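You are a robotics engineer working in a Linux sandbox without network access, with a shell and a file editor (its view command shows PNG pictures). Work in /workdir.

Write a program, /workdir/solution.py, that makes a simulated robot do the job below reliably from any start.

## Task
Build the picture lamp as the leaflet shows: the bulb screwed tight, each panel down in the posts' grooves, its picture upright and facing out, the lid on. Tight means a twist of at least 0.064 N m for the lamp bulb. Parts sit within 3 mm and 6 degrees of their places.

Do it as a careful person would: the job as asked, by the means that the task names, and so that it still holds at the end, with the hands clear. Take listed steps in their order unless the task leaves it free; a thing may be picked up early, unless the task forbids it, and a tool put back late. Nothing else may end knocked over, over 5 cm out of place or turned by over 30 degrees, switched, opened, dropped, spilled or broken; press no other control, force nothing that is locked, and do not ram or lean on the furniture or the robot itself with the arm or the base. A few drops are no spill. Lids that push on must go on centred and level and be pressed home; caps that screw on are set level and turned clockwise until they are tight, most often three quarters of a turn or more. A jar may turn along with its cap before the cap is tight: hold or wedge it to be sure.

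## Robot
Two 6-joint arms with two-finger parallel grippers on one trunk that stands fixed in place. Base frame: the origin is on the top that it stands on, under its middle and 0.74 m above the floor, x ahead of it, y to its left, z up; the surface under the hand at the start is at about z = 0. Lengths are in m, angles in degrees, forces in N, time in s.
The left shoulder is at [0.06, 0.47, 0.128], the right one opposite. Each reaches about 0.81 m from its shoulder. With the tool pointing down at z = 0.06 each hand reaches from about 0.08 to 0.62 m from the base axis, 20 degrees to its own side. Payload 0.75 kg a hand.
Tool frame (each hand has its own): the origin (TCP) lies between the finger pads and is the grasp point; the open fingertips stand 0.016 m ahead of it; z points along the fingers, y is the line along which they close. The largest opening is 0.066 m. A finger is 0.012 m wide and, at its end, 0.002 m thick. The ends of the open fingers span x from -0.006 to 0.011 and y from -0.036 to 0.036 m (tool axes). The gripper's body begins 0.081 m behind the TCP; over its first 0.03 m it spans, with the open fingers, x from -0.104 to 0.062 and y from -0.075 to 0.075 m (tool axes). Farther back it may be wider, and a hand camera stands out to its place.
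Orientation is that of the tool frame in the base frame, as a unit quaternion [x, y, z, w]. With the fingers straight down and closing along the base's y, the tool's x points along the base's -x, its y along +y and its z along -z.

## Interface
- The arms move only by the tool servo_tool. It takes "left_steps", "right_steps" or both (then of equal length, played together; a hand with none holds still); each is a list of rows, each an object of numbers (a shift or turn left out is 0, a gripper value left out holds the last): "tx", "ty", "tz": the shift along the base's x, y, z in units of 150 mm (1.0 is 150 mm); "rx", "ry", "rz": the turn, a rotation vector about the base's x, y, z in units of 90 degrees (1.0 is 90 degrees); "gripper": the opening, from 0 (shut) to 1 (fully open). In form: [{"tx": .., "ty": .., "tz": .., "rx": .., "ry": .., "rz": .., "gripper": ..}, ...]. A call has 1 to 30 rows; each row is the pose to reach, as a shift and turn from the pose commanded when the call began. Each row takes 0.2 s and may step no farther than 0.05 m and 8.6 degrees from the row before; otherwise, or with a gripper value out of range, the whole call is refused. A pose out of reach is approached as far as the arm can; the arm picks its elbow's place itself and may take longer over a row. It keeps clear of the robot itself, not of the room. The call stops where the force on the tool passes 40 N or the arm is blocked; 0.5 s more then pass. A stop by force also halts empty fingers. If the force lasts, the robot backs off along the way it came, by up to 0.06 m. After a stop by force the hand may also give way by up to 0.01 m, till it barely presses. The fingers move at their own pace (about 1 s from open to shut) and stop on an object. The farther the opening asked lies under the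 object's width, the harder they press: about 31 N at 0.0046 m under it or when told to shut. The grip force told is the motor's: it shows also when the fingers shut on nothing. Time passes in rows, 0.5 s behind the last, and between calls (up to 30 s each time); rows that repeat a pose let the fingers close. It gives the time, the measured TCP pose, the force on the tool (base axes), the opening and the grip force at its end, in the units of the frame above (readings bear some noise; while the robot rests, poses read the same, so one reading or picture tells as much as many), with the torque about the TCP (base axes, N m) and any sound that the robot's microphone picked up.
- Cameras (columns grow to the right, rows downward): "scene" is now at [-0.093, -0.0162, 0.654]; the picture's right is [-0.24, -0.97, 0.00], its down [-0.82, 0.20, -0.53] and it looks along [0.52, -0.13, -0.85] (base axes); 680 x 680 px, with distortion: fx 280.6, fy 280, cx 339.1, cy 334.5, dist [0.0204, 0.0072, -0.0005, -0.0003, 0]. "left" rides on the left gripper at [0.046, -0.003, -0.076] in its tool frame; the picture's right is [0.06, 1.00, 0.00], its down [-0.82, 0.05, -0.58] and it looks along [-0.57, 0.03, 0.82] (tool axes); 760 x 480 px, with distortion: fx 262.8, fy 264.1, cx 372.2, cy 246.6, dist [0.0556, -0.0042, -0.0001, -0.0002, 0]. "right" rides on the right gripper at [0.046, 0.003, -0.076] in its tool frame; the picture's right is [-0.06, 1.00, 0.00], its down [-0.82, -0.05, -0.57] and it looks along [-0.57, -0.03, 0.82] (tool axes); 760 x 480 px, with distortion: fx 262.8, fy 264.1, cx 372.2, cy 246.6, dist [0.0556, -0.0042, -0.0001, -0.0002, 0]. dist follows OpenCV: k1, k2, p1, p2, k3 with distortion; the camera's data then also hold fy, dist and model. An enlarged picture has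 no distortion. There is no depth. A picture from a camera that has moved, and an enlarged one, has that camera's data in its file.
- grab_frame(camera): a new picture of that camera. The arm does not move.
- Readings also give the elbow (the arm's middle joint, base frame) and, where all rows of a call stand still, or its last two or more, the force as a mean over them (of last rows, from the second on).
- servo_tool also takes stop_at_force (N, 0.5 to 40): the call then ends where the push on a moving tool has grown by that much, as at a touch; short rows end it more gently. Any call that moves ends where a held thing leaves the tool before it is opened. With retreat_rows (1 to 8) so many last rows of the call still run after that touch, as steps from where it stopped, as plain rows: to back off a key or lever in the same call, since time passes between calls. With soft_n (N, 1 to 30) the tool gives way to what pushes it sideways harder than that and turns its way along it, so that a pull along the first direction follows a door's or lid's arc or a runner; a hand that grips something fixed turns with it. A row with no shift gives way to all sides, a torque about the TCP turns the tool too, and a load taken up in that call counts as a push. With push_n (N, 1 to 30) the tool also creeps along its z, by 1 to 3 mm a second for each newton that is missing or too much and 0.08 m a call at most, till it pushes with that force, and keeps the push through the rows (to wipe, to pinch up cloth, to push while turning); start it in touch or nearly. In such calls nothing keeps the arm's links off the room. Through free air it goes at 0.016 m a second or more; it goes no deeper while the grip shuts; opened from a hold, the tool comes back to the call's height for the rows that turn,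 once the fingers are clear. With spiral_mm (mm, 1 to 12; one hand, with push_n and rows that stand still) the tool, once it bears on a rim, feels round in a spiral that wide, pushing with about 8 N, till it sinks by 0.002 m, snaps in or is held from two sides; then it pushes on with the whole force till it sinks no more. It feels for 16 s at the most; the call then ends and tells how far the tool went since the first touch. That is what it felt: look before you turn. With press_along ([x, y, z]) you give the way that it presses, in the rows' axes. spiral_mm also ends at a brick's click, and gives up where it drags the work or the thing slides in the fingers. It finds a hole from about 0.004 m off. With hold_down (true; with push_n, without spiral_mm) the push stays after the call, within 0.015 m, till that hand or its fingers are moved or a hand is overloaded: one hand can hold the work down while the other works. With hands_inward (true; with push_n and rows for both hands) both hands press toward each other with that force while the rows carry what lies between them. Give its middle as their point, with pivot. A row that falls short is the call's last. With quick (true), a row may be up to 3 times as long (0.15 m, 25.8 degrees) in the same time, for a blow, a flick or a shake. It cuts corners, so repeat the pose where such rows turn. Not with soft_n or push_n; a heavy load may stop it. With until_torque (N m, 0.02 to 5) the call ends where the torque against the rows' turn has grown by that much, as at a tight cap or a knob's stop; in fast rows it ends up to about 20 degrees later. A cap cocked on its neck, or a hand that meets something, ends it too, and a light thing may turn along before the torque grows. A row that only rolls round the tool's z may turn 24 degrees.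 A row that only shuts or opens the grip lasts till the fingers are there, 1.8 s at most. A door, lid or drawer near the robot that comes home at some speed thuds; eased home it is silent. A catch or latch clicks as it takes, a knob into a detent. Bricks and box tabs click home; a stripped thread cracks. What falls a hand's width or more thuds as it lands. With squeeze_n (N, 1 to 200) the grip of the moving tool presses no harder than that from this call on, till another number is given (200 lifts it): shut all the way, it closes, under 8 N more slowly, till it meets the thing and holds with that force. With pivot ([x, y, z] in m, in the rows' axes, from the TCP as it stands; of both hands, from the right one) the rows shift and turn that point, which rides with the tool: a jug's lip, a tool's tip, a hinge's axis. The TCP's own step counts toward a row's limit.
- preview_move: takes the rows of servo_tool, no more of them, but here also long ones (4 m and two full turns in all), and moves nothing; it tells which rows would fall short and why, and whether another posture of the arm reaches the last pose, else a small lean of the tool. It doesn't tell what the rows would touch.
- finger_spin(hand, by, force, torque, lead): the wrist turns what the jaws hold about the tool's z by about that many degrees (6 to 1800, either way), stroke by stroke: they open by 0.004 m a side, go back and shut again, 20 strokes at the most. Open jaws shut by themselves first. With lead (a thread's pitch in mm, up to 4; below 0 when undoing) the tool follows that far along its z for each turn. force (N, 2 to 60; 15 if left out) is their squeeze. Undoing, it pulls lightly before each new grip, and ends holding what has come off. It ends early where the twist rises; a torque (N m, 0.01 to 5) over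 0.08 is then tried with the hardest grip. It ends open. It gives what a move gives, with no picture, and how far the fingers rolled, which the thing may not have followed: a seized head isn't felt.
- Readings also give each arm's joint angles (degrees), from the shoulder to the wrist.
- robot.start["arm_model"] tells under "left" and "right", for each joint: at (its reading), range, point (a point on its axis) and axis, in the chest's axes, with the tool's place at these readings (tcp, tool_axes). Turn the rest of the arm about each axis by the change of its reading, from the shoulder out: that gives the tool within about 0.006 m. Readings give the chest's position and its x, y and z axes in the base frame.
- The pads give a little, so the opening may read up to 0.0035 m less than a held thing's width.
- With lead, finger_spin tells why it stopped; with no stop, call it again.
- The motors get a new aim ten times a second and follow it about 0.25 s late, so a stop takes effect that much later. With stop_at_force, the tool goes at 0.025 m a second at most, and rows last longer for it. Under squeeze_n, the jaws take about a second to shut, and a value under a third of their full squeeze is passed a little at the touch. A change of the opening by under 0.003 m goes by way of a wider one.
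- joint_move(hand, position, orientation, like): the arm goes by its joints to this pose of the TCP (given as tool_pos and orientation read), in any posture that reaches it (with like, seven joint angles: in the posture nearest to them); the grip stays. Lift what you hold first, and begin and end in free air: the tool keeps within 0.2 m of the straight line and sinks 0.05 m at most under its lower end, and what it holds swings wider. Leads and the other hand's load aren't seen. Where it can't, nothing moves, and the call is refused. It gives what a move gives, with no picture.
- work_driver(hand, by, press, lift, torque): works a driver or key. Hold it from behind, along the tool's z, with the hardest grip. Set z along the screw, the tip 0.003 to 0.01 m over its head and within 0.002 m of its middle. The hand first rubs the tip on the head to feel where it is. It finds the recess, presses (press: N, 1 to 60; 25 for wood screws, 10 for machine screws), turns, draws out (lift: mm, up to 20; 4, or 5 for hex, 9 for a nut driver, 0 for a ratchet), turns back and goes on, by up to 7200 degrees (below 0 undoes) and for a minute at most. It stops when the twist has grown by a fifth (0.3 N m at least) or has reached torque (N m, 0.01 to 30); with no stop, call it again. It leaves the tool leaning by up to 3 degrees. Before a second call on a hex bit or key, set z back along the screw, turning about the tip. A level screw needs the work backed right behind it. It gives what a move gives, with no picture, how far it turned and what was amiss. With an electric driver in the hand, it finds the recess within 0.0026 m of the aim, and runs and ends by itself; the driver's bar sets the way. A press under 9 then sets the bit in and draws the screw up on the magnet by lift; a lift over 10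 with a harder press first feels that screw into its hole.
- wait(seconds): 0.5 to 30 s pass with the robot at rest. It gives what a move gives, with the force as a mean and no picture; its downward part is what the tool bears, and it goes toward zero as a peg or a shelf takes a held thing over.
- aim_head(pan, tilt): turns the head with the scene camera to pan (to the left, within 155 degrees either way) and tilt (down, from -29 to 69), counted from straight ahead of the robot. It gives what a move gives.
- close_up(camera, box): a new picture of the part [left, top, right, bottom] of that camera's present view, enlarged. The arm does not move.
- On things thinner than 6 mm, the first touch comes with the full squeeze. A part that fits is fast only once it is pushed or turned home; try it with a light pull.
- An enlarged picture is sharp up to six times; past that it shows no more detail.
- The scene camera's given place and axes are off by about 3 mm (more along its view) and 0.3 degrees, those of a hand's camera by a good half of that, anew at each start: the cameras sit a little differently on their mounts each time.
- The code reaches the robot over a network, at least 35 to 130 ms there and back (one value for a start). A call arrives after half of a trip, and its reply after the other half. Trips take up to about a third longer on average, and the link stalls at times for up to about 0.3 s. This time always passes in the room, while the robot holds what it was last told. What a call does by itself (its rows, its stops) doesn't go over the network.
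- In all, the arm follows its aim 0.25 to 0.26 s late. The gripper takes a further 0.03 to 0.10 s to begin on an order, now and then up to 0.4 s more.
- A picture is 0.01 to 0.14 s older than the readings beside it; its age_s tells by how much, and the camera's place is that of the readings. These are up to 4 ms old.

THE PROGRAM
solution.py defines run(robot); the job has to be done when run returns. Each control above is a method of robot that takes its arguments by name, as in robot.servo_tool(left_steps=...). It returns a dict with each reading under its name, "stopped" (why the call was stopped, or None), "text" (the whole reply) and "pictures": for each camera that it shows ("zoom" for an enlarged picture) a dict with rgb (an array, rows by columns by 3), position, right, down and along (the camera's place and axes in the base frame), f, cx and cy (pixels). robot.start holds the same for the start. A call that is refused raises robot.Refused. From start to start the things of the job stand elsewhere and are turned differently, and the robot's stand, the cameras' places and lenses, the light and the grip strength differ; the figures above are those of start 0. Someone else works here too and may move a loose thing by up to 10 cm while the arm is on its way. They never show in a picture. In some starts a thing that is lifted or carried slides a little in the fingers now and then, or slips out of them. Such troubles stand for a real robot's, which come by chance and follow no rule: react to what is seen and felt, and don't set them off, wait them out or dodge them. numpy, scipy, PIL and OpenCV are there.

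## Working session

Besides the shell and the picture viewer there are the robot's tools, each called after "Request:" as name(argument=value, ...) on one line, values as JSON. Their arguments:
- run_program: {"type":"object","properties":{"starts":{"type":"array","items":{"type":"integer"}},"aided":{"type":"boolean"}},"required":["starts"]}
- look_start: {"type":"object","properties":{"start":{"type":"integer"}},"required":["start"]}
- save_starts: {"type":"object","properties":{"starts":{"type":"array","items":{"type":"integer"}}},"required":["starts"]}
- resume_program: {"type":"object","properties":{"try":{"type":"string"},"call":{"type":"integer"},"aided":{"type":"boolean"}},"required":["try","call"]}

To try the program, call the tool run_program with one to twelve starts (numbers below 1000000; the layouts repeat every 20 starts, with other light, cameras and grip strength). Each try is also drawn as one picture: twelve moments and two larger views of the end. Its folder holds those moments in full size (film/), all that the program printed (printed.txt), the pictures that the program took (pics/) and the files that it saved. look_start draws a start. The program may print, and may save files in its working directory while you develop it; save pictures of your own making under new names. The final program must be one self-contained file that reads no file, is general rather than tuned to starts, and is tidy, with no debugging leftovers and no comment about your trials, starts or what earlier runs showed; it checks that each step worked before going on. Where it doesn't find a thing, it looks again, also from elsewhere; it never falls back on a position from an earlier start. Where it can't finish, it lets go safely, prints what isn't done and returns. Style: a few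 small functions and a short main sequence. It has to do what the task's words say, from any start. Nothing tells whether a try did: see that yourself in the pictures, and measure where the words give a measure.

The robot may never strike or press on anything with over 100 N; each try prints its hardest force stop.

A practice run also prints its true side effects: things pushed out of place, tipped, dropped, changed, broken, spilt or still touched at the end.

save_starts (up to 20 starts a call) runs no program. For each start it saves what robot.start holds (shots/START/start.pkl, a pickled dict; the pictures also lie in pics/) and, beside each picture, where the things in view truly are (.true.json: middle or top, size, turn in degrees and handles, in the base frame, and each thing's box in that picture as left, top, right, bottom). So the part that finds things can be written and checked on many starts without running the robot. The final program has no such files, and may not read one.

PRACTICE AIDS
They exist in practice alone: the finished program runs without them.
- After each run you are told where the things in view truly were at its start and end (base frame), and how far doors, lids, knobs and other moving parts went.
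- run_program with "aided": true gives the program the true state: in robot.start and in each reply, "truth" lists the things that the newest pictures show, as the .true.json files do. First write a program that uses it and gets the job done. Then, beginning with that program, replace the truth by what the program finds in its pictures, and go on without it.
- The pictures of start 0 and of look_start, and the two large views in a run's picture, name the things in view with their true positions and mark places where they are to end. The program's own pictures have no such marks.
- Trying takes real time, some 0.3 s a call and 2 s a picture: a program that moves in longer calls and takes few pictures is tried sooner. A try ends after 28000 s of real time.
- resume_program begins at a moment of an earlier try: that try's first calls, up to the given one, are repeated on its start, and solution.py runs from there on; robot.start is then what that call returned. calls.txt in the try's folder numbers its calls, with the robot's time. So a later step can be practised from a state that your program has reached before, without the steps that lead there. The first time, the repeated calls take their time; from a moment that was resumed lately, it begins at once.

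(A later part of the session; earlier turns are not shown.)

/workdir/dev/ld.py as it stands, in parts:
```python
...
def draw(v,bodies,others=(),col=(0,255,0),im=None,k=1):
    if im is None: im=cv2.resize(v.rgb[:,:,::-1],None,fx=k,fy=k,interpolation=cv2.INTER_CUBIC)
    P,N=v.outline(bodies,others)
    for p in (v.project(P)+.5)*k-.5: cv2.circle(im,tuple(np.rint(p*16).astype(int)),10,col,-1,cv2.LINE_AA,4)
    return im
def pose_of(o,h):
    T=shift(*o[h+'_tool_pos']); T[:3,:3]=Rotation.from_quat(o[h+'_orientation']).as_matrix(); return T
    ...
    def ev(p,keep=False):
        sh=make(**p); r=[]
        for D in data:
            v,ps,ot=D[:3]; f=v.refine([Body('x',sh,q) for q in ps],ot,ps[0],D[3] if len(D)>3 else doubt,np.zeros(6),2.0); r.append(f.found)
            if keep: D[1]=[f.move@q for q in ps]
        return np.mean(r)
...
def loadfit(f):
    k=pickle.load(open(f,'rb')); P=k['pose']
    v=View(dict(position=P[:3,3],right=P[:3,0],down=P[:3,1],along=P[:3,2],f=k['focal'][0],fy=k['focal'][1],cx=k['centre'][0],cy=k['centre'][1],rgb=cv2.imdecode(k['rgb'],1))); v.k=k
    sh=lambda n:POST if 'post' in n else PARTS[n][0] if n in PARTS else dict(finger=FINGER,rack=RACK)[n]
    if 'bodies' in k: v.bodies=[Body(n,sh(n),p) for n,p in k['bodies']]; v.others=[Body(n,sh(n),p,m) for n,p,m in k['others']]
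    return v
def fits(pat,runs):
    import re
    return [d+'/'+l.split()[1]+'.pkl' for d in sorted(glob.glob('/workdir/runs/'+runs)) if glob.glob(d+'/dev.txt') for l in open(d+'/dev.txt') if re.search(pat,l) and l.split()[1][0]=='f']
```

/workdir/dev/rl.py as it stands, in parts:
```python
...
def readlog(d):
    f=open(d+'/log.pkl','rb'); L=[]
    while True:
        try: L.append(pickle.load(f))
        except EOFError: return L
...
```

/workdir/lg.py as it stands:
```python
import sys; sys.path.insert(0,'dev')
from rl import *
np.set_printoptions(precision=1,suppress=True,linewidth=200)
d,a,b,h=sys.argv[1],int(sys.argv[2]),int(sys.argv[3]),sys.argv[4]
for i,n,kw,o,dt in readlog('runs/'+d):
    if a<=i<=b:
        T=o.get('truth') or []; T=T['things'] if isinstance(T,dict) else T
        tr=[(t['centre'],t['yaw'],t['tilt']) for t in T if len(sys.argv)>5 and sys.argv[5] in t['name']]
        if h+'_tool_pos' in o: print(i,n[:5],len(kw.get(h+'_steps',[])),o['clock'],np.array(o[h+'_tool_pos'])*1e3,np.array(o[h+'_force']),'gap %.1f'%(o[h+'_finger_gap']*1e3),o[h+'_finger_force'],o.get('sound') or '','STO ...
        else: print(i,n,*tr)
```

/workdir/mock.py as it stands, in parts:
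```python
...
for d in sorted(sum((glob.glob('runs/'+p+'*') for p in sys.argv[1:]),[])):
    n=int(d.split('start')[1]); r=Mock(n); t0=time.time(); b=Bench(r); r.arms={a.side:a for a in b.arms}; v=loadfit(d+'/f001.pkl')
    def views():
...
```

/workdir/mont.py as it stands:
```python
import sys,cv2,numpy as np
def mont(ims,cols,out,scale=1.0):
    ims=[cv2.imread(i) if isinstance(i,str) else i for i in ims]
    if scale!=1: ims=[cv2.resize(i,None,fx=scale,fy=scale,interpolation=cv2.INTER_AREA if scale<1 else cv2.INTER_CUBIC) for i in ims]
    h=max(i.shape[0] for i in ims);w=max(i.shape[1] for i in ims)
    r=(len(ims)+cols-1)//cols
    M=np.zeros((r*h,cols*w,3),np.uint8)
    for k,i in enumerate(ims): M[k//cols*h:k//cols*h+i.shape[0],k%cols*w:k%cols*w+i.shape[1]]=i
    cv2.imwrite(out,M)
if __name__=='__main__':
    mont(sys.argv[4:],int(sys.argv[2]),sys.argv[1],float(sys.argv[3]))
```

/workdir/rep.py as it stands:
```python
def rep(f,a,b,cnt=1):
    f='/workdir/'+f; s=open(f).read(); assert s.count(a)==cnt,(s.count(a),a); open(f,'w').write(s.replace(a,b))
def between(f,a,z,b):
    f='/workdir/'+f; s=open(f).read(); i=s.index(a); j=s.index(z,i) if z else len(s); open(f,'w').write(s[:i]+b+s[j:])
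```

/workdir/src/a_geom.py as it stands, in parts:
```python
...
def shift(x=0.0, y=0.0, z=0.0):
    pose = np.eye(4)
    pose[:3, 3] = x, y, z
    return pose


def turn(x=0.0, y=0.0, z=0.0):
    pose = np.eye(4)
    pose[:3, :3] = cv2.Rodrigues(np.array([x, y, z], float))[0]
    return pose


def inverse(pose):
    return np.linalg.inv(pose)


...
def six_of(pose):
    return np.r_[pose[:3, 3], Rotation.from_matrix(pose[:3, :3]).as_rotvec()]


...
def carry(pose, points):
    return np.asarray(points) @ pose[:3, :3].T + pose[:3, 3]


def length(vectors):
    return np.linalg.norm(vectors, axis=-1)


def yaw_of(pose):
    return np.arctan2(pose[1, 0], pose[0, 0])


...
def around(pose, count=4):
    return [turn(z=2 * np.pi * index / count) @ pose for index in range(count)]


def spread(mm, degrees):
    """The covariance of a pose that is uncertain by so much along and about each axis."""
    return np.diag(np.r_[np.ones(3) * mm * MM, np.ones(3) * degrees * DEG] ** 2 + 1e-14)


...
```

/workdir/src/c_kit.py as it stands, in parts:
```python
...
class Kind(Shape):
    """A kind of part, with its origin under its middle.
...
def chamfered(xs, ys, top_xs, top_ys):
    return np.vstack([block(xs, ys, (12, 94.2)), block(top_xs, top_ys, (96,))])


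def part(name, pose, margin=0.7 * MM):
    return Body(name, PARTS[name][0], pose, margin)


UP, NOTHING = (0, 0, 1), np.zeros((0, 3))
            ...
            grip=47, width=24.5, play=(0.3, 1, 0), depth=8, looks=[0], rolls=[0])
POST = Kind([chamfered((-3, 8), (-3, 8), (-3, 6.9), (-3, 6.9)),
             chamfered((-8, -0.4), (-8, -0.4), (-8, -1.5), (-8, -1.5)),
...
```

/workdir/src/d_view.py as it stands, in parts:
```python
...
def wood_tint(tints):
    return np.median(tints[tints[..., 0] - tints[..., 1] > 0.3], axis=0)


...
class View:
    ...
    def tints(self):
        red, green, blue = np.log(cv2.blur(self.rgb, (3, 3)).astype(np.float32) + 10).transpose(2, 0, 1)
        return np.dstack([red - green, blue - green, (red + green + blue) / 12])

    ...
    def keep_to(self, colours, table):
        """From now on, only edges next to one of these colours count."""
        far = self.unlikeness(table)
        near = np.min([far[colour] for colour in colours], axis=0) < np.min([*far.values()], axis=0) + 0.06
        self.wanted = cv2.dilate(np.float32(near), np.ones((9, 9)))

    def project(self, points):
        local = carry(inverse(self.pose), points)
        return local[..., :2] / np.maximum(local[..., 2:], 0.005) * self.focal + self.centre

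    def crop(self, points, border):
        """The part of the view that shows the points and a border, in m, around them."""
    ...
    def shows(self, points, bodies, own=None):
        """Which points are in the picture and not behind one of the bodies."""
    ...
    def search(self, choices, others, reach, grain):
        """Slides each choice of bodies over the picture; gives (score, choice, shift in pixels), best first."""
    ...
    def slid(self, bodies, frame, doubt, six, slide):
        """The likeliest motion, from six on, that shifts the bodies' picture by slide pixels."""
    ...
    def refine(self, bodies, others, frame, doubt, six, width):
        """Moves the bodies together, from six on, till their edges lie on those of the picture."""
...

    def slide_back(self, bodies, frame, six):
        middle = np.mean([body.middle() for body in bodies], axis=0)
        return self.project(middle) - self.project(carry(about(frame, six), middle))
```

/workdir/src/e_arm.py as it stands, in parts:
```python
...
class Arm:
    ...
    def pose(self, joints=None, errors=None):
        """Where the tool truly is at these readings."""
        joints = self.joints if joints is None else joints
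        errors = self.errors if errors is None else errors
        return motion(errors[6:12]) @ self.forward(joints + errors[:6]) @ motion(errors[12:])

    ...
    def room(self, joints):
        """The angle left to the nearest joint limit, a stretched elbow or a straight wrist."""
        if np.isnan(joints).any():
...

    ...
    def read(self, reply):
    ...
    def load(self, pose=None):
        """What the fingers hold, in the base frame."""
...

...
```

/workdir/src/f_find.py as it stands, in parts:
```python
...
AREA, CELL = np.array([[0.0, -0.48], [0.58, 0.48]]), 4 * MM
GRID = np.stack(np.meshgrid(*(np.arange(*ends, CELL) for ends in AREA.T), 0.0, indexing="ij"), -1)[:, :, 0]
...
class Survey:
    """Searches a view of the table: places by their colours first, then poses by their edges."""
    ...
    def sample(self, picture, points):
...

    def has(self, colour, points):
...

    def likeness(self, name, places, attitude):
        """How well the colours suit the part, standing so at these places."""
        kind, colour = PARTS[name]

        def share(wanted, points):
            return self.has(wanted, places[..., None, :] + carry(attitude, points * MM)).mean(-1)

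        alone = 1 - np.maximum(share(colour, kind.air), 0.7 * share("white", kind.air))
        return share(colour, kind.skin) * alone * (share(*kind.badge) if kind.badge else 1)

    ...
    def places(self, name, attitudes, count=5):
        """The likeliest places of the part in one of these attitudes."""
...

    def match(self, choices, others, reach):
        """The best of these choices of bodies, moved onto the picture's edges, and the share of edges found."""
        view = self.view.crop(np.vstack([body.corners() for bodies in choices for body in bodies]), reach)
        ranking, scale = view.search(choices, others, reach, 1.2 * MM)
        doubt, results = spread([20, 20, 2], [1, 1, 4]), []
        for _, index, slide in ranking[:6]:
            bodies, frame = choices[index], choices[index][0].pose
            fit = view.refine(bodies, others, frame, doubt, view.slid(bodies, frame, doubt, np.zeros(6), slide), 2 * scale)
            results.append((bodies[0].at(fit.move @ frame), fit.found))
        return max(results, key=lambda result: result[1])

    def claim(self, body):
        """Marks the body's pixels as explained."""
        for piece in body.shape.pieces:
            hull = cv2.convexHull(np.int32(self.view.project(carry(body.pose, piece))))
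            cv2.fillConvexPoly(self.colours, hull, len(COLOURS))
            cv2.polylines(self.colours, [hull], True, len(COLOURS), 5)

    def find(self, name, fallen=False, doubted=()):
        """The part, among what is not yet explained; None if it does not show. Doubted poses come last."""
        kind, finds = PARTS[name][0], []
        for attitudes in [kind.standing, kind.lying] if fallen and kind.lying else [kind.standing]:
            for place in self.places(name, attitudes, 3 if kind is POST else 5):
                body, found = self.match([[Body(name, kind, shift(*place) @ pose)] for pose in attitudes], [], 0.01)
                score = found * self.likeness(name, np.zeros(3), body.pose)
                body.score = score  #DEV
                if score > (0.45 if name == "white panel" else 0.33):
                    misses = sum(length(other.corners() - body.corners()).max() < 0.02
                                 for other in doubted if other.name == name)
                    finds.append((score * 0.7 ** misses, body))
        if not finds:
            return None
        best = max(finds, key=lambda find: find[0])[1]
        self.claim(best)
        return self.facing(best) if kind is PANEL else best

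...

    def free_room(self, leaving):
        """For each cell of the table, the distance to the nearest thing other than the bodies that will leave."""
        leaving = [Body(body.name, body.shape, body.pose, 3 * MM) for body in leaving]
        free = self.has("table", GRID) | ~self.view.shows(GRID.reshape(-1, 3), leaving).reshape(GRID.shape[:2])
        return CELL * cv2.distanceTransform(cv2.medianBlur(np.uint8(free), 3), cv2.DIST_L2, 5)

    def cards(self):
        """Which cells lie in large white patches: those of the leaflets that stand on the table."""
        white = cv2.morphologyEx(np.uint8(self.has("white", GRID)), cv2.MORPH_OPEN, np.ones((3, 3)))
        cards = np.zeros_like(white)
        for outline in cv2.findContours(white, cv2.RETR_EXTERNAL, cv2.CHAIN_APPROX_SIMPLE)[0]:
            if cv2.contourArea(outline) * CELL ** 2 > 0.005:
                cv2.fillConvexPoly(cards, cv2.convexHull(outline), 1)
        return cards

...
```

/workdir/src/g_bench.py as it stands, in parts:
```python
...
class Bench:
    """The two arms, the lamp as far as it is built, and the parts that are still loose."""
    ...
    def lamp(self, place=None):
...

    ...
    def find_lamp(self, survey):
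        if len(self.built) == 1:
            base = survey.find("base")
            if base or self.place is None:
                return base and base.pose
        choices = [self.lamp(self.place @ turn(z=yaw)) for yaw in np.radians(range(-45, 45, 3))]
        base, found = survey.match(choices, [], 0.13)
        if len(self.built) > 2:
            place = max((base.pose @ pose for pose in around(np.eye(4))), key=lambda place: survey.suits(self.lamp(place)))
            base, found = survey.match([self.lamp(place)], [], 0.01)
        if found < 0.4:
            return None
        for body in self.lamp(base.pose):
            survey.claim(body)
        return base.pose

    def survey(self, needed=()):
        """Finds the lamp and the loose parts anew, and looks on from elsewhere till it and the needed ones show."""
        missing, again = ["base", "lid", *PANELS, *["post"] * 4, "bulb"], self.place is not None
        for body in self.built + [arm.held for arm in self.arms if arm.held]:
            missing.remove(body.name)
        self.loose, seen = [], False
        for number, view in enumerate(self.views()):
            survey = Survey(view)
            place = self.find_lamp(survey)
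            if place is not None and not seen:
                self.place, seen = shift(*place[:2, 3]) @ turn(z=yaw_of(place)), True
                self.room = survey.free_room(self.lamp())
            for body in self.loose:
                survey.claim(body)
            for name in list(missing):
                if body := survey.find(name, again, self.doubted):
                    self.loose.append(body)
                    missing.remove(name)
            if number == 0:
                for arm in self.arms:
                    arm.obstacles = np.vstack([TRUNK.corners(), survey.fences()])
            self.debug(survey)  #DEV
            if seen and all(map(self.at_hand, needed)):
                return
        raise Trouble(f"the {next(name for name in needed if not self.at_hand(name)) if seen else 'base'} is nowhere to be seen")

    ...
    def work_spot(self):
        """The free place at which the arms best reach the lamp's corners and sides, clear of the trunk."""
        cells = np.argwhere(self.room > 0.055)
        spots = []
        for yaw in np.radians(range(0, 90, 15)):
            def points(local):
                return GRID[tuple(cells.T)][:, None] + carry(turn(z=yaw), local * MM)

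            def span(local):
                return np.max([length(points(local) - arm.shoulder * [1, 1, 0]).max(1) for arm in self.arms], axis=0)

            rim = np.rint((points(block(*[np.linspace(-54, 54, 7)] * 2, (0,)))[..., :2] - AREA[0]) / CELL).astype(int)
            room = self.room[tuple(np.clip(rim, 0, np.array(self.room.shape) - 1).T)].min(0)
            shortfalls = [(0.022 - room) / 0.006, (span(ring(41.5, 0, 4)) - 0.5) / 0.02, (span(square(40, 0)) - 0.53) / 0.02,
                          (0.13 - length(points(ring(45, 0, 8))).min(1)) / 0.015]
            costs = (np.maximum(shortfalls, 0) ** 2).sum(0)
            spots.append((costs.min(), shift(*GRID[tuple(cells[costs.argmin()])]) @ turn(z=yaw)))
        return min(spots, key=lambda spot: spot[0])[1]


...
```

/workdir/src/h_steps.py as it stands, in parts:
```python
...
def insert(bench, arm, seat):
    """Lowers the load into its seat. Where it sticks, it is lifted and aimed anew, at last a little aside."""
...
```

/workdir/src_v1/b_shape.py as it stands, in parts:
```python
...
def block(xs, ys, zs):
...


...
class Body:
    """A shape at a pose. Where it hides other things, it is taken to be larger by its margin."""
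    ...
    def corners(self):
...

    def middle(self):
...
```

```bash
cd /workdir && python lg.py 025_start38 282 284 left 'post' | cut -c1-330;  python lg.py 025_start38 282 284 left 'base' | cut -c1-330; python - <<'E'
import sys; sys.path.insert(0,'dev')
from ld import *
v=loadfit('runs/025_start38/f072.pkl'); B=[b.at(v.k['move']@b.pose) for b in v.bodies]
pan=[b for b in v.others if 'panel' in b.name]
print(six_of(inverse(B[0].pose)@pan[0].pose)*U)
c=v.crop(carry(pan[0].pose,[[0,.035,0],[0,.035,-.01]]),.016); c2=v.crop(carry(pan[0].pose,[[0,-.035,0],[0,-.035,-.01]]),.016)
c=c if c.size.prod()>c2.size.prod() else c2
im=draw(c,B,v.others,k=4); im=draw(c,pan,im=im,k=4,col=(255,0,0)); cv2.imwrite('v/a.jpg',np.hstack([im,cv2.resize(c.rgb[:,:,::-1],None,fx=4,fy=4,interpolation=cv2.INTER_CUBIC)]))
E
```

```text
282 close_up ([0.113, 0.028, 0.062], -1.0, 0) ([0.193, 0.026, 0.062], -1.0, 0) ([0.111, -0.052, 0.062], 179.0, 0) ([0.191, -0.054, 0.062], -91.0, 0)
283 servo 7 514.9 [162.8  38.7 185.8] [-0.2  0.7  0.6] gap 2.2 26.8   ([0.113, 0.027, 0.062], -1.0, 0) ([0.193, 0.026, 0.062], -1.0, 0) ([0.111, -0.052, 0.062], 179.0, 0) ([0.191, -0.054, 0.062], -91.0, 0)
284 servo 8 517.1 [165.4  39.2 174.6] [ 1.   3.7 -0.7] gap 2.2 27.1   ([0.107, 0.027, 0.063], -1.0, 8) ([0.193, 0.026, 0.062], -1.0, 0) ([0.111, -0.052, 0.062], 179.0, 0) ([0.191, -0.054, 0.062], -91.0, 0)
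282 close_up ([0.152, -0.013, 0.022], 89.0, 0)
283 servo 7 514.9 [162.8  38.7 185.8] [-0.2  0.7  0.6] gap 2.2 26.8   ([0.152, -0.013, 0.022], 89.0, 0)
284 servo 8 517.1 [165.4  39.2 174.6] [ 1.   3.7 -0.7] gap 2.2 27.1   ([0.152, -0.013, 0.022], 89.0, 0)
[ -0.25 -41.59 121.98   0.87   1.43 -89.98]
```

View /workdir/v/a.jpg

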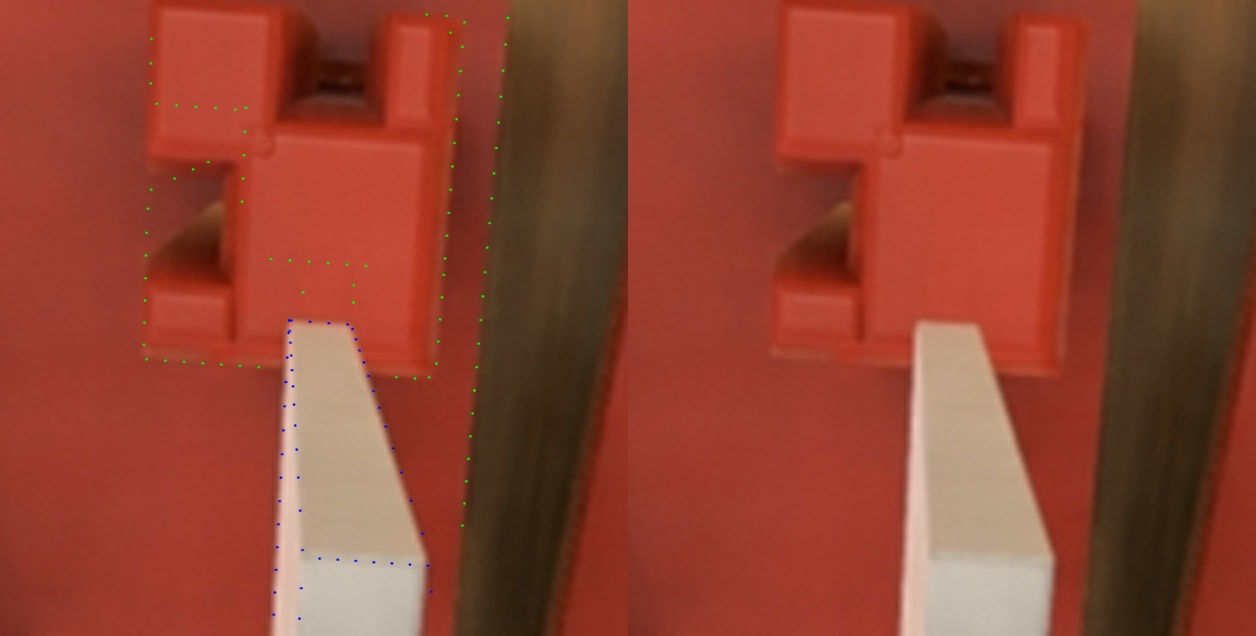

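```bash
cd /workdir && cat > t2.py <<'E'
import sys,time; sys.path.insert(0,'dev')
from ld import *
import re
def quarters(v,b,others):
    r=[]
    for k in range(4):
        c=b.at(b.pose@turn(z=k*QUARTER)); r.append(v.refine([c],others,c.pose,spread(1,1),np.zeros(6),2).found)
    return np.array(r)
for tag in('approach post','check_load post','settle post'):
    R=[]
    for f in fits(tag,'025*')[::1]:
        v=loadfit(f); b=v.bodies[0].at(v.k['move']@v.bodies[0].pose); q=quarters(v,b,v.others)
        if q.max()<.56: continue
        R.append((q.max()-np.sort(q)[-2],q.argmax(),f[19:],q))
    print(tag,len(R),np.percentile([r[0] for r in R],[0,5,25,50]),[r[2:] for r in R if r[1] or r[0]<.05])
E
OMP_NUM_THREADS=1 python t2.py &
cat > t3.py <<'E'
import sys,time; sys.path.insert(0,'dev')
from ld import *
for d in sorted(glob.glob('runs/025*')):
    s=Survey(loadfit(d+'/f001.pkl'))
    for n in('base','lid'): s.find(n)
    P=sorted([s.find('post') for _ in range(4)],key=lambda b:-b.pose[1,3])
    print(d[-2:],[(round(yaw_of(b.pose)/DEG),round(float(b.score),2)) for b in P])
s=Survey(loadfit('runs/025_start32/f011.pkl'))
print(list(s.places('bulb',BULB.lying)))
c=s.view.project([.304,-.093,.012]).astype(int); w=np.s_[c[1]-120:c[1]+120,c[0]-120:c[0]+120]
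pal=np.uint8([[80,140,200],[0,0,255],[255,255,255],[90,90,90],[0,255,255],[255,0,0],[0,255,0],[0,0,0]])
cv2.imwrite('v/a.jpg',cv2.resize(np.hstack([s.view.rgb[w][:,:,::-1],pal[s.colours[w]]]),None,fx=2,fy=2))
t=s.view.tints(); tb=wood_tint(s.sample(t,GRID)); print((t[c[1]-50:c[1]+50:10,c[0]-3]-tb))
E
OMP_NUM_THREADS=1 python t3.py; wait
```

```text
approach post 72 [0.08 0.13 0.22 0.24] [('tart38/f028.pkl', array([0.57, 0.53, 0.44, 0.66])), ('tart38/f029.pkl', array([0.58, 0.54, 0.43, 0.66])), ('tart38/f030.pkl', array([0.61, 0.58, 0.46, 0.71])), ('tart38/f031.pkl', array([0.61, 0.58, 0.44, 0.71]))]
check_load post 73 [0.   0.09 0.21 0.26] [('tart38/f032.pkl', array([0.66, 0.52, 0.27, 0.61])), ('tart38/f033.pkl', array([0.63, 0.55, 0.28, 0.63])), ('tart38/f035.pkl', array([0.66, 0.55, 0.27, 0.66])), ('tart38/f036.pkl', array([0.67, 0.55, 0.28, 0.66]))]
settle post 38 [0.06 0.07 0.1  0.13] [('tart38/f039.pkl', array([0.53, 0.78, 0.74, 0.86])), ('tart38/f040.pkl', array([0.53, 0.79, 0.69, 0.86]))]
25 [(88, 0.67), (86, 0.64), (2, 0.64), (-88, 0.65)]
27 [(89, 0.73), (86, 0.65), (2, 0.69), (-88, 0.67)]
32 [(89, 0.67), (85, 0.61), (1, 0.66), (-88, 0.67)]
38 [(177, 0.72), (89, 0.75), (-1, 0.7), (-92, 0.72)]
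40 [(88, 0.68), (87, 0.6), (143, 0.62), (-88, 0.63)]
41 [(89, 0.69), (87, 0.71), (1, 0.65), (-89, 0.68)]
46 [(88, 0.64), (91, 0.76), (-1, 0.73), (-93, 0.72)]
50 [(89, 0.46), (87, 0.69), (1, 0.67), (-93, 0.67)]
59 [(89, 0.7), (88, 0.69), (1, 0.66), (-89, 0.67)]
63 [(88, 0.68), (88, 0.66), (2, 0.67), (-88, 0.67)]
[array([ 0.47, -0.02,  0.  ]), array([ 0.15, -0.03,  0.  ]), array([0.47, 0.01, 0.  ]), array([0.2 , 0.36, 0.  ]), array([ 0.45, -0.18,  0.  ])]
[[ 0.06 -0.07 -0.  ]
 [-0.05  0.04  0.03]
 [-0.17  0.31  0.1 ]
 [-0.18  0.32  0.11]
 [-0.15  0.29  0.08]
 [-0.07  0.18 -0.03]
 [ 0.02  0.02 -0.11]
 [ 0.05 -0.01 -0.05]
 [ 0.01  0.03  0.  ]
 [-0.02  0.02  0.01]]
```

View /workdir/v/a.jpg

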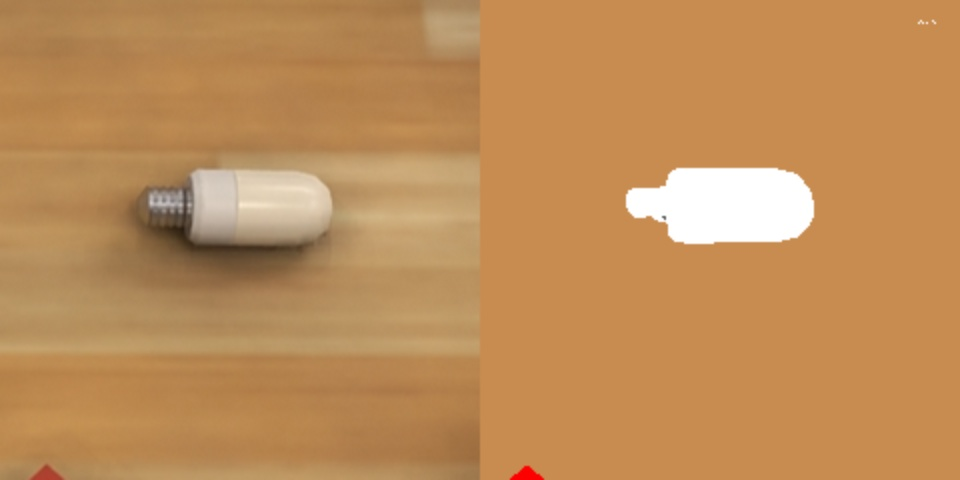

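```bash
cd /workdir && cat > t3.py <<'E'
import sys,time; sys.path.insert(0,'dev')
from ld import *
import ld,inspect
src=open('src/g_bench.py').read().replace("        return min(spots","            print(round(yaw/DEG),spots[-1][1][:2,3]*1e3,np.maximum(shortfalls,0)[:,costs.argmin()]**2,room[costs.argmin()]*1e3)\n        return min(spots"); exec(src,ld.__dict__)
ims=[]
for d in('022_start32','025_start32'):
    class R: start=pickle.load(open('shots/12/start.pkl','rb'))
    b=ld.Bench(R); v=loadfit('runs/'+d+'/f001.pkl'); b.views=lambda:[v]; b.debug=lambda s:0; b.survey(); b.place=b.work_spot()
    im=draw(v,b.lamp(),col=(0,0,0))
    for p in v.project(GRID[b.room==0]): cv2.circle(im,tuple(np.int32(p)),1,(255,0,0),-1)
    c=v.project([.15,0,0]).astype(int); ims.append(cv2.copyMakeBorder(im,0,200,0,0,0)[c[1]-300:c[1]+300,c[0]-350:c[0]+450])
cv2.imwrite('v/a.jpg',np.hstack(ims))
E
OMP_NUM_THREADS=1 python t3.py
```

```text
0 [124.   0.] [ 5.44  0.6   0.   11.56] 8.0
15 [128.   4.] [5.44 0.75 0.01 9.05] 8.0
30 [144. -28.] [5.44 4.87 1.82 3.52] 8.0
45 [144. -24.] [7.47 3.15 1.81 3.52] 5.6000004
60 [128. -24.] [5.44 2.57 1.54 7.46] 8.0
75 [144. -16.] [13.44  2.43  0.69  3.83] 0.0
0 [124.   0.] [ 5.44  0.6   0.   11.56] 8.0
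15 [128.   4.] [5.44 0.75 0.01 9.05] 8.0
30 [144. -28.] [5.44 4.87 1.82 3.52] 8.0
45 [140. -24.] [5.44 3.   1.74 4.56] 8.0
60 [128. -24.] [4.85 2.57 1.54 7.46] 8.7876005
75 [140.  -8.] [13.44  1.29  0.16  4.96] 0.0
```

View /workdir/v/a.jpg

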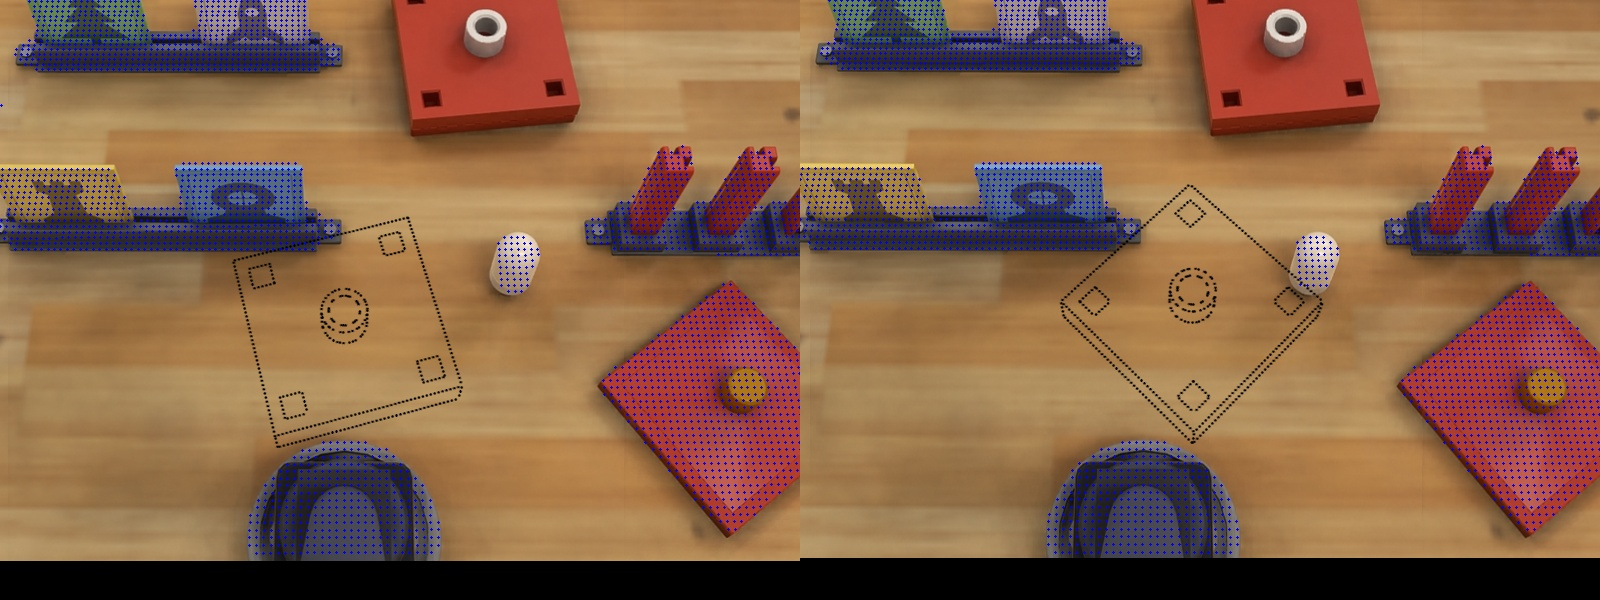

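```bash
cd /workdir && python lg.py 021_start27 21 28 right 'base' | cut -c1-200; python lg.py 021_start29 21 28 right 'base' | cut -c1-200;python lg.py 025_start27 25 32 right 'base' | cut -c1-200; cat > sl.py <<'E'
# true slides of held parts in the fingers, and moves of parts that nobody holds
import sys; sys.path.insert(0,'dev')
from ld import *
for d in sorted(sum((glob.glob('runs/'+p+'*') for p in sys.argv[1:]),[])):
    L=readlog(d); last={}; ev=[]
    for i,n,kw,o,_ in L:
        T=o.get('truth') or []; T=T['things'] if isinstance(T,dict) else T
        if o.get('sound'): ev.append((i,str(o['sound'])[:30]))
        if 'left_tool_pos' not in o: continue
        for t in T:
            if t['name']=='corner post' or 'gear' in t['name'] or 'nut' in t['name']: continue
            c=np.array(t['centre']); h=min(('left','right'),key=lambda h:length(o[h+'_tool_pos']-c)); held=o[h+'_finger_force']>5 and length(o[h+'_tool_pos']-c)<.05; rel=carry(inverse(pose_of(o,h)),c)
            if t['name'] in last:
                c0,h0,r0,i0=last[t['name']]
                if not held and not h0 and length(c-c0)>.012: ev.append((i,t['name'][:11],'moved',round(length(c-c0)*1e3)))
                if held and h0 and length(rel-r0)>.0045 and c[2]>.075 and 'bulb' not in t['name']: ev.append((i,t['name'][:11],'slid',*np.rint((rel-r0)*1e3).astype(int).tolist()))
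            last[t['name']]=c,held,rel,i
    print(d[5:],*ev)
E
python sl.py 021 022 025 | cut -c1-260
```

```text
21 close_up ([0.338, -0.069, 0.022], 163.0, 0)
22 servo 9 37.8 [338.8 -71.   41.5] [ 0.8  2.7 -0.6] gap 44.2 0.2   ([0.338, -0.069, 0.022], 163.0, 0)
23 servo 2 39.2 [339.  -71.3  41.6] [1.6 2.2 0.4] gap 25.7 25.0   ([0.338, -0.068, 0.022], 163.0, 0)
24 servo 5 40.8 [339.4 -70.4  75.9] [-1.4 -1.  -6.6] gap 9.3 0.1   ([0.337, -0.068, 0.022], 163.0, 0)
25 servo 6 41.8 [340.8 -69.2  84.3] [3.3 3.1 3.6] gap 0.1 19.9  STOP ([0.337, -0.068, 0.022], 163.0, 0)
26 servo 0 42.8 [340.5 -69.2  83.6] [2.5 4.9 3.8] gap 0.1 19.5   ([0.337, -0.068, 0.022], 163.0, 0)
27 servo 0 43.6 [340.5 -69.3  83.3] [3.1 4.  3.2] gap 0.1 19.8   ([0.337, -0.068, 0.022], 163.0, 0)
28 servo 0 45.6 [340.4 -69.4  82.6] [2.2 3.5 2.8] gap 0.1 19.9   ([0.337, -0.068, 0.022], 163.0, 0)
21 close_up ([0.332, -0.059, 0.022], 97.0, 0)
22 servo 9 37.6 [328.9 -50.9  42.7] [3.1 4.6 0.3] gap 44.1 0.1   ([0.332, -0.059, 0.022], 97.0, 0)
23 servo 2 39.0 [329.4 -50.1  42.7] [4.6 8.1 0.1] gap 25.2 22.9   ([0.332, -0.058, 0.022], 97.0, 0)
24 servo 5 40.5 [328.9 -50.4  71.8] [  0.1   0.8 -10.2] gap 25.2 23.2   ([0.332, -0.059, 0.051], 97.0, 1)
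25 servo 6 42.3 [328.8 -50.5 183.1] [-3.3 -5.1 -4.9] gap 0.0 18.0   ([0.332, -0.059, 0.022], 99.0, 0)
26 servo 11 43.1 [328.2 -50.6 183.2] [-3.9 -6.6 -3.5] gap 0.0 17.8  STOP ([0.332, -0.059, 0.022], 99.0, 0)
27 servo 0 44.0 [328.3 -50.6 183.3] [-3.8 -6.1 -3.6] gap 0.0 18.4   ([0.332, -0.059, 0.022], 99.0, 0)
28 servo 0 44.8 [328.3 -50.6 183.4] [-3.9 -5.9 -2.8] gap 0.0 18.5   ([0.332, -0.059, 0.022], 99.0, 0)
25 close_up ([0.338, -0.069, 0.022], 163.0, 0)
26 servo 10 46.4 [339.4 -70.5  41. ] [3.6 4.8 0.2] gap 44.2 0.1   ([0.338, -0.069, 0.022], 163.0, 0)
27 servo 2 47.8 [339.4 -70.5  41.1] [ 1.   0.3 -1.4] gap 25.1 24.7   ([0.338, -0.069, 0.022], 163.0, 0)
28 servo 5 49.4 [339.4 -71.6  70.8] [ -0.2  -1.5 -10. ] gap 25.1 24.8   ([0.338, -0.071, 0.052], 163.0, 1)
29 servo 6 51.2 [340.5 -70.5 172.8] [-4.4 -6.1 -9.5] gap 25.1 25.2   ([0.339, -0.071, 0.154], 163.0, 1)
30 servo 14 54.6 [168.   -1.5 174.4] [ 0.7  0.9 -5.1] gap 25.1 24.9   ([0.162, -0.002, 0.157], 105.0, 0)
31 close_up ([0.162, -0.002, 0.157], 105.0, 0)
32 servo 11 57.9 [167.8  -3.6  61.4] [ 0.2  2.8 -3.5] gap 25.1 25.0   ([0.161, -0.002, 0.044], 105.0, 1)
021_start21 (27, 'lamp base', 'slid', 5, -4, 0) (265, 'white pictu', 'slid', 0, 9, -3) (292, 'yellow pict', 'slid', -13, 9, -3) (321, 'blue pictur', 'slid', 13, 4, -1) (353, 'green pictu', 'slid', 3, -3, -2) (384, 'lamp lid', 'slid', -5, 7, 0)
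021_start22 (26, 'lamp base', 'slid', 5, 1, 0) (268, 'white pictu', 'slid', 13, 1, 0) (321, 'blue pictur', 'slid', -1, -9, 2) (350, 'green pictu', 'slid', 7, -12, 1) (382, 'lamp lid', 'slid', 2, 4, 0)
021_start24 (28, 'lamp base', 'slid', -3, 8, 0) (268, 'white pictu', 'slid', -6, 13, 1)
021_start25 (28, 'lamp base', 'slid', 3, 4, 2) (270, 'white pictu', 'slid', 10, 3, -1) (300, 'yellow pict', 'slid', -7, -16, 1) (329, 'blue pictur', 'slid', -5, 9, 5) (357, 'green pictu', 'slid', 3, -4, 0)
021_start26 (26, 'lamp base', 'slid', -1, 11, 0) (276, 'white pictu', 'slid', -1, 5, -1) (301, 'yellow pict', 'slid', -12, 3, 7) (329, 'blue pictur', 'slid', -9, -12, 1) (356, 'green pictu', 'slid', 3, -3, -1) (385, 'lamp lid', 'slid', 5, 4, -2)
021_start27 (53, 'lamp base', 'slid', -1, 7, -2) (288, 'white pictu', 'slid', -2, 4, 0) (318, 'yellow pict', 'slid', 7, -2, 0) (343, 'blue pictur', 'slid', -4, -3, 1)
021_start28 (298, 'yellow pict', 'slid', -3, 7, -2) (328, 'blue pictur', 'slid', 6, -2, 5)
021_start29 (54, 'lamp base', 'slid', -3, 3, -2) (288, 'white pictu', 'slid', 1, 5, -1) (317, 'yellow pict', 'slid', -3, 7, -2) (342, 'blue pictur', 'slid', 6, -2, 0) (396, 'lamp lid', 'slid', 3, 5, -3)
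021_start30 (30, 'lamp base', 'slid', -5, 1, -1) (272, 'white pictu', 'slid', 7, -5, 2) (324, 'yellow pict', 'slid', 7, -1, 2) (377, 'green pictu', 'slid', -3, -9, 2)
022_start31 (263, 'white pictu', 'slid', 9, 16, 0) (292, 'yellow pict', 'slid', -4, 7, 0) (318, 'blue pictur', 'slid', -21, -13, 0) (319, 'blue pictur', 'slid', 12, 19, 0) (344, 'green pictu', 'slid', 20, 2, -1)
022_start32 (26, 'lamp base', 'slid', -11, -16, -1) (299, 'yellow pict', 'slid', -7, -4, 0) (327, 'blue pictur', 'slid', -21, 6, 0) (409, 'lamp lid', 'slid', -14, 10, -1)
022_start33 (272, 'white pictu', 'slid', -5, 1, 1) (299, 'yellow pict', 'slid', -8, -8, 1) (325, 'blue pictur', 'slid', 0, 10, 0) (374, 'lamp lid', 'moved', 51) (405, 'lamp lid', 'slid', -7, -14, -2)
022_start34 (325, 'blue pictur', 'slid', -1, -5, 0)
022_start35 (28, 'lamp base', 'slid', -6, 1, 0) (273, 'white pictu', 'slid', -5, -9, 0) (299, 'yellow pict', 'slid', 19, -11, 1) (324, 'blue pictur', 'slid', -25, -12, 2) (352, 'green pictu', 'slid', -2, 13, 1) (379, 'lamp lid', 'slid', -11, 1, -1)
022_start36 (296, 'yellow pict', 'slid', -4, -2, -2) (380, 'lamp lid', 'slid', 4, -6, -1)
022_start37 (29, 'lamp base', 'slid', -1, -5, -2) (273, 'white pictu', 'slid', 1, 5, -2) (300, 'yellow pict', 'slid', -6, 5, -3) (327, 'blue pictur', 'slid', 7, 2, -1) (382, 'lamp lid', 'slid', -2, -4, -2)
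022_start38 (32, 'wiring char', 'moved', 16) (34, 'wiring char', 'moved', 12) (52, 'wiring char', 'moved', 19) (54, 'wiring char', 'moved', 17)
022_start39 (27, 'lamp base', 'slid', 0, -6, 2) (268, 'white pictu', 'slid', 0, 10, 1) (294, 'yellow pict', 'slid', -16, 10, 3) (320, 'blue pictur', 'slid', 19, 8, 1)
022_start43
025_start25 (271, 'white pictu', 'slid', -5, -12, 8) (302, 'yellow pict', 'slid', 3, -9, 0) (359, 'green pictu', 'slid', 11, 4, 2) (387, 'lamp lid', 'slid', -6, 1, 0)
025_start27 (30, 'lamp base', 'slid', 3, 6, -2) (270, 'white pictu', 'slid', 6, 0, 1) (346, 'green pictu', 'slid', -2, 6, 0)
025_start32 (30, 'lamp base', 'slid', 6, 1, -1) (32, 'lamp bulb', 'moved', 98) (33, 'lamp bulb', 'moved', 63)
025_start38 (30, 'lamp base', 'slid', -6, 1, 1) (277, 'white pictu', 'slid', -2, -10, 1) (284, 'white pictu', 'slid', 6, 0, -1) (285, 'white pictu', 'slid', 14, 0, -15)
025_start40
025_start41 (32, 'lamp base', 'slid', -5, -5, 1) (272, 'white pictu', 'slid', -12, -5, -2) (323, 'blue pictur', 'slid', -3, 10, -3) (352, 'green pictu', 'slid', -10, 7, -4) (382, 'lamp lid', 'slid', 2, 8, 1)
025_start46 (34, 'lamp base', 'slid', -1, 11, 1) (289, 'white pictu', 'slid', -1, 5, -2) (319, 'yellow pict', 'slid', -12, 2, -1) (349, 'blue pictur', 'slid', 9, 11, -1) (381, 'green pictu', 'slid', -4, 4, -1) (411, 'lamp lid', 'slid', -3, 5, 0)
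025_start50 (283, 'white pictu', 'slid', 8, -4, 1) (309, 'yellow pict', 'slid', -7, 1, 5) (367, 'green pictu', 'slid', -7, 5, 2) (368, 'green pictu', 'slid', 9, 3, 1)
025_start59 (33, 'lamp base', 'slid', 3, -5, 2) (273, 'white pictu', 'slid', -2, 11, 2) (299, 'yellow pict', 'slid', -18, 7, 2) (325, 'blue pictur', 'slid', -16, -9, 1) (352, 'green pictu', 'slid', -4, 5, 2) (379, 'lamp lid', 'slid', 6, 10, 1)
025_start63 (299, 'yellow pict', 'slid', 4, -1, -1) (327, 'blue pictur', 'slid', 6, 3, -2) (357, 'green pictu', 'slid', -2, -4, -1)
```

```bash
cd /workdir && python - <<'E'
from rep import *
# match moves to View, with a quarter-turn check for posts
between('src/f_find.py','    def match(self','    def claim(','')
rep('src/f_find.py','self.match([[Body(name, kind, shift(*place) @ pose)] for pose in attitudes], [], 0.01)','self.view.match([[part(name, shift(*place) @ pose)] for pose in attitudes], 0.01)')
rep('src/g_bench.py','survey.match(choices, [], 0.13)','survey.view.match(choices, 0.13)')
rep('src/g_bench.py','survey.match([self.lamp(place)], [], 0.01)','survey.view.match([self.lamp(place)], 0.01)')
open('src/d_view.py','a').write('')
rep('src/d_view.py','''    def slide_back(self''','''    def match(self, choices, reach, others=()):
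        """The first body of the best of these choices, moved onto the picture's edges, and the share of edges found."""
        view = self.crop(np.vstack([body.corners() for bodies in choices for body in bodies]), reach)
        ranking, scale = view.search(choices, others, reach, 1.2 * MM)
        doubt, results = spread([20, 20, 2], [1, 1, 4]), []
        for _, index, slide in ranking[:8]:
            bodies, frame = choices[index], shift(*choices[index][0].pose[:3, 3])
            six = view.slid(bodies, frame, doubt, np.zeros(6), slide)
            fit = view.refine(bodies, others, frame, doubt, six, 2 * scale)
            results.append((bodies[0].at(fit.move @ bodies[0].pose), fit.found))
        return max(results, key=lambda result: result[1])

    def turned(self, body, count, reach, others=()):
        """The body in the best of so many turns about its own axis, and the share of edges found."""
        return self.match([[body.at(body.pose @ pose)] for pose in around(np.eye(4), count)], reach, others)

    def slide_back(self''')
f='src/f_find.py'
rep(f,'''        alone = 1 - np.maximum(share(colour, kind.air), 0.7 * share("white", kind.air))
''','''        air = kind.air[abs(kind.air[:, :2] @ attitude[2, :2]) < 12]
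        alone = 1 - np.maximum(share(colour, air), 0.7 * share("white", air))
''')
between(f,'    def free_room(','    def cards(','''    def free_room(self, leaving, staying):
        """For each cell of the table, the distance to the nearest thing other than the bodies that will leave."""
        leaving = [Body(body.name, body.shape, body.pose, 3 * MM) for body in leaving]
        free = self.has("table", GRID) | ~self.view.shows(GRID.reshape(-1, 3), leaving).reshape(GRID.shape[:2])
        for corner in np.vstack([NOTHING, *(body.corners() for body in staying)]):
            free &= length(GRID[..., :2] - corner[:2]) > 8 * MM
        return CELL * cv2.distanceTransform(cv2.medianBlur(np.uint8(free), 3), cv2.DIST_L2, 5)

''')
f='src/g_bench.py'
rep(f,'''            if place is not None and not seen:
                self.place, seen = shift(*place[:2, 3]) @ turn(z=yaw_of(place)), True
                self.room = survey.free_room(self.lamp())
''','')
rep(f,'''            if number == 0:
''','''            if place is not None and not seen:
                self.place, seen = shift(*place[:2, 3]) @ turn(z=yaw_of(place)), True
                self.room = survey.free_room(self.lamp(), self.loose)
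            if number == 0:
''')
rep(f,'costs = (np.maximum(shortfalls, 0) ** 2).sum(0)','costs = (np.maximum(shortfalls, 0) ** 2).sum(0) + 100 * (room < 7 * MM)')
rep('src/c_kit.py','''POST = Kind([chamfered((-3, 8)''','''POST = Kind([block((-6, 6), (-6, 6), (0, 11.9)),
             chamfered((-3, 8)''')
E
cat > t2.py <<'E'
import sys,time; sys.path.insert(0,'dev')
from ld import *
R=[]; t0=time.time()
for f in fits('approach post.*gap 5','025*'):
    v=loadfit(f); v.keep_to(['red'],wood_tint(loadfit(f[:-8]+'f002.pkl').tints())) if 0 else 0
    b0=v.bodies[0]; b,s=v.turned(b0,36,.015,v.others); b2,s2=v.turned(b,4,.002,v.others)
    y=[round(yaw_of(inverse(b0.pose)@x.pose)/DEG) for x in(b,b2)]; R.append(s2)
    if abs(y[0])>6 or abs(y[1])>6 or s2<.7: print(f[-11:],y,round(s,2),round(s2,2))
print(len(R),np.median(R),(time.time()-t0)/len(R))
E
OMP_NUM_THREADS=1 python t2.py &
cat > t3.py <<'E'
import sys,time; sys.path.insert(0,'dev')
from ld import *
for d in sorted(glob.glob('runs/025*')):
    s=Survey(loadfit(d+'/f001.pkl'))
    for n in('base','lid'): s.find(n)
    P=sorted([s.find('post') for _ in range(4)],key=lambda b:-b.pose[1,3])
    print(d[-2:],[(round(yaw_of(b.pose)/DEG),round(float(b.score),2)) for b in P])
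s=Survey(loadfit('runs/025_start32/f011.pkl')); t0=time.time()
b=s.find('bulb',True); print(b.middle(),b.score,b.pose[:3,2],time.time()-t0)
E
OMP_NUM_THREADS=1 python t3.py; wait
```

```text
38/f028.pkl [-87, -87] 0.83 0.83
38/f029.pkl [-87, -87] 0.84 0.83
40/f045.pkl [-141, -141] 0.77 0.77
40/f046.pkl [-141, -141] 0.79 0.79
40/f047.pkl [-141, -141] 0.8 0.81
40/f057.pkl [90, 90] 0.25 0.24
40/f058.pkl [90, 90] 0.25 0.24
40/f059.pkl [-130, -130] 0.24 0.24
40/f061.pkl [-20, -110] 0.14 0.15
40/f062.pkl [-110, -20] 0.15 0.15
40/f063.pkl [90, 0] 0.17 0.17
40/f065.pkl [10, -170] 0.29 0.3
40/f066.pkl [20, 19] 0.27 0.28
40/f067.pkl [10, -170] 0.29 0.3
40/f069.pkl [-142, -142] 0.79 0.79
40/f070.pkl [-142, -142] 0.8 0.8
40/f071.pkl [-142, -142] 0.83 0.83
51 0.7944694360525393 1.079879274555281
25 [(88, 0.62), (86, 0.6), (2, 0.61), (-88, 0.62)]
27 [(89, 0.65), (91, 0.6), (2, 0.64), (-88, 0.65)]
32 [(88, 0.61), (85, 0.55), (1, 0.62), (-88, 0.64)]
38 [(177, 0.68), (89, 0.69), (-1, 0.66), (-92, 0.69)]
40 [(88, 0.62), (87, 0.56), (48, 0.59), (-88, 0.61)]
41 [(89, 0.66), (88, 0.64), (1, 0.6), (-90, 0.64)]
46 [(91, 0.62), (91, 0.72), (-1, 0.69), (-91, 0.68)]
50 [(89, 0.43), (88, 0.65), (1, 0.64), (-93, 0.66)]
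59 [(89, 0.65), (87, 0.64), (1, 0.62), (-89, 0.64)]
63 [(88, 0.65), (88, 0.63), (1, 0.63), (-88, 0.65)]
[ 0.32 -0.09  0.01] 0.797841446478973 [-0.02 -1.   -0.  ] 1.5746755599975586
```

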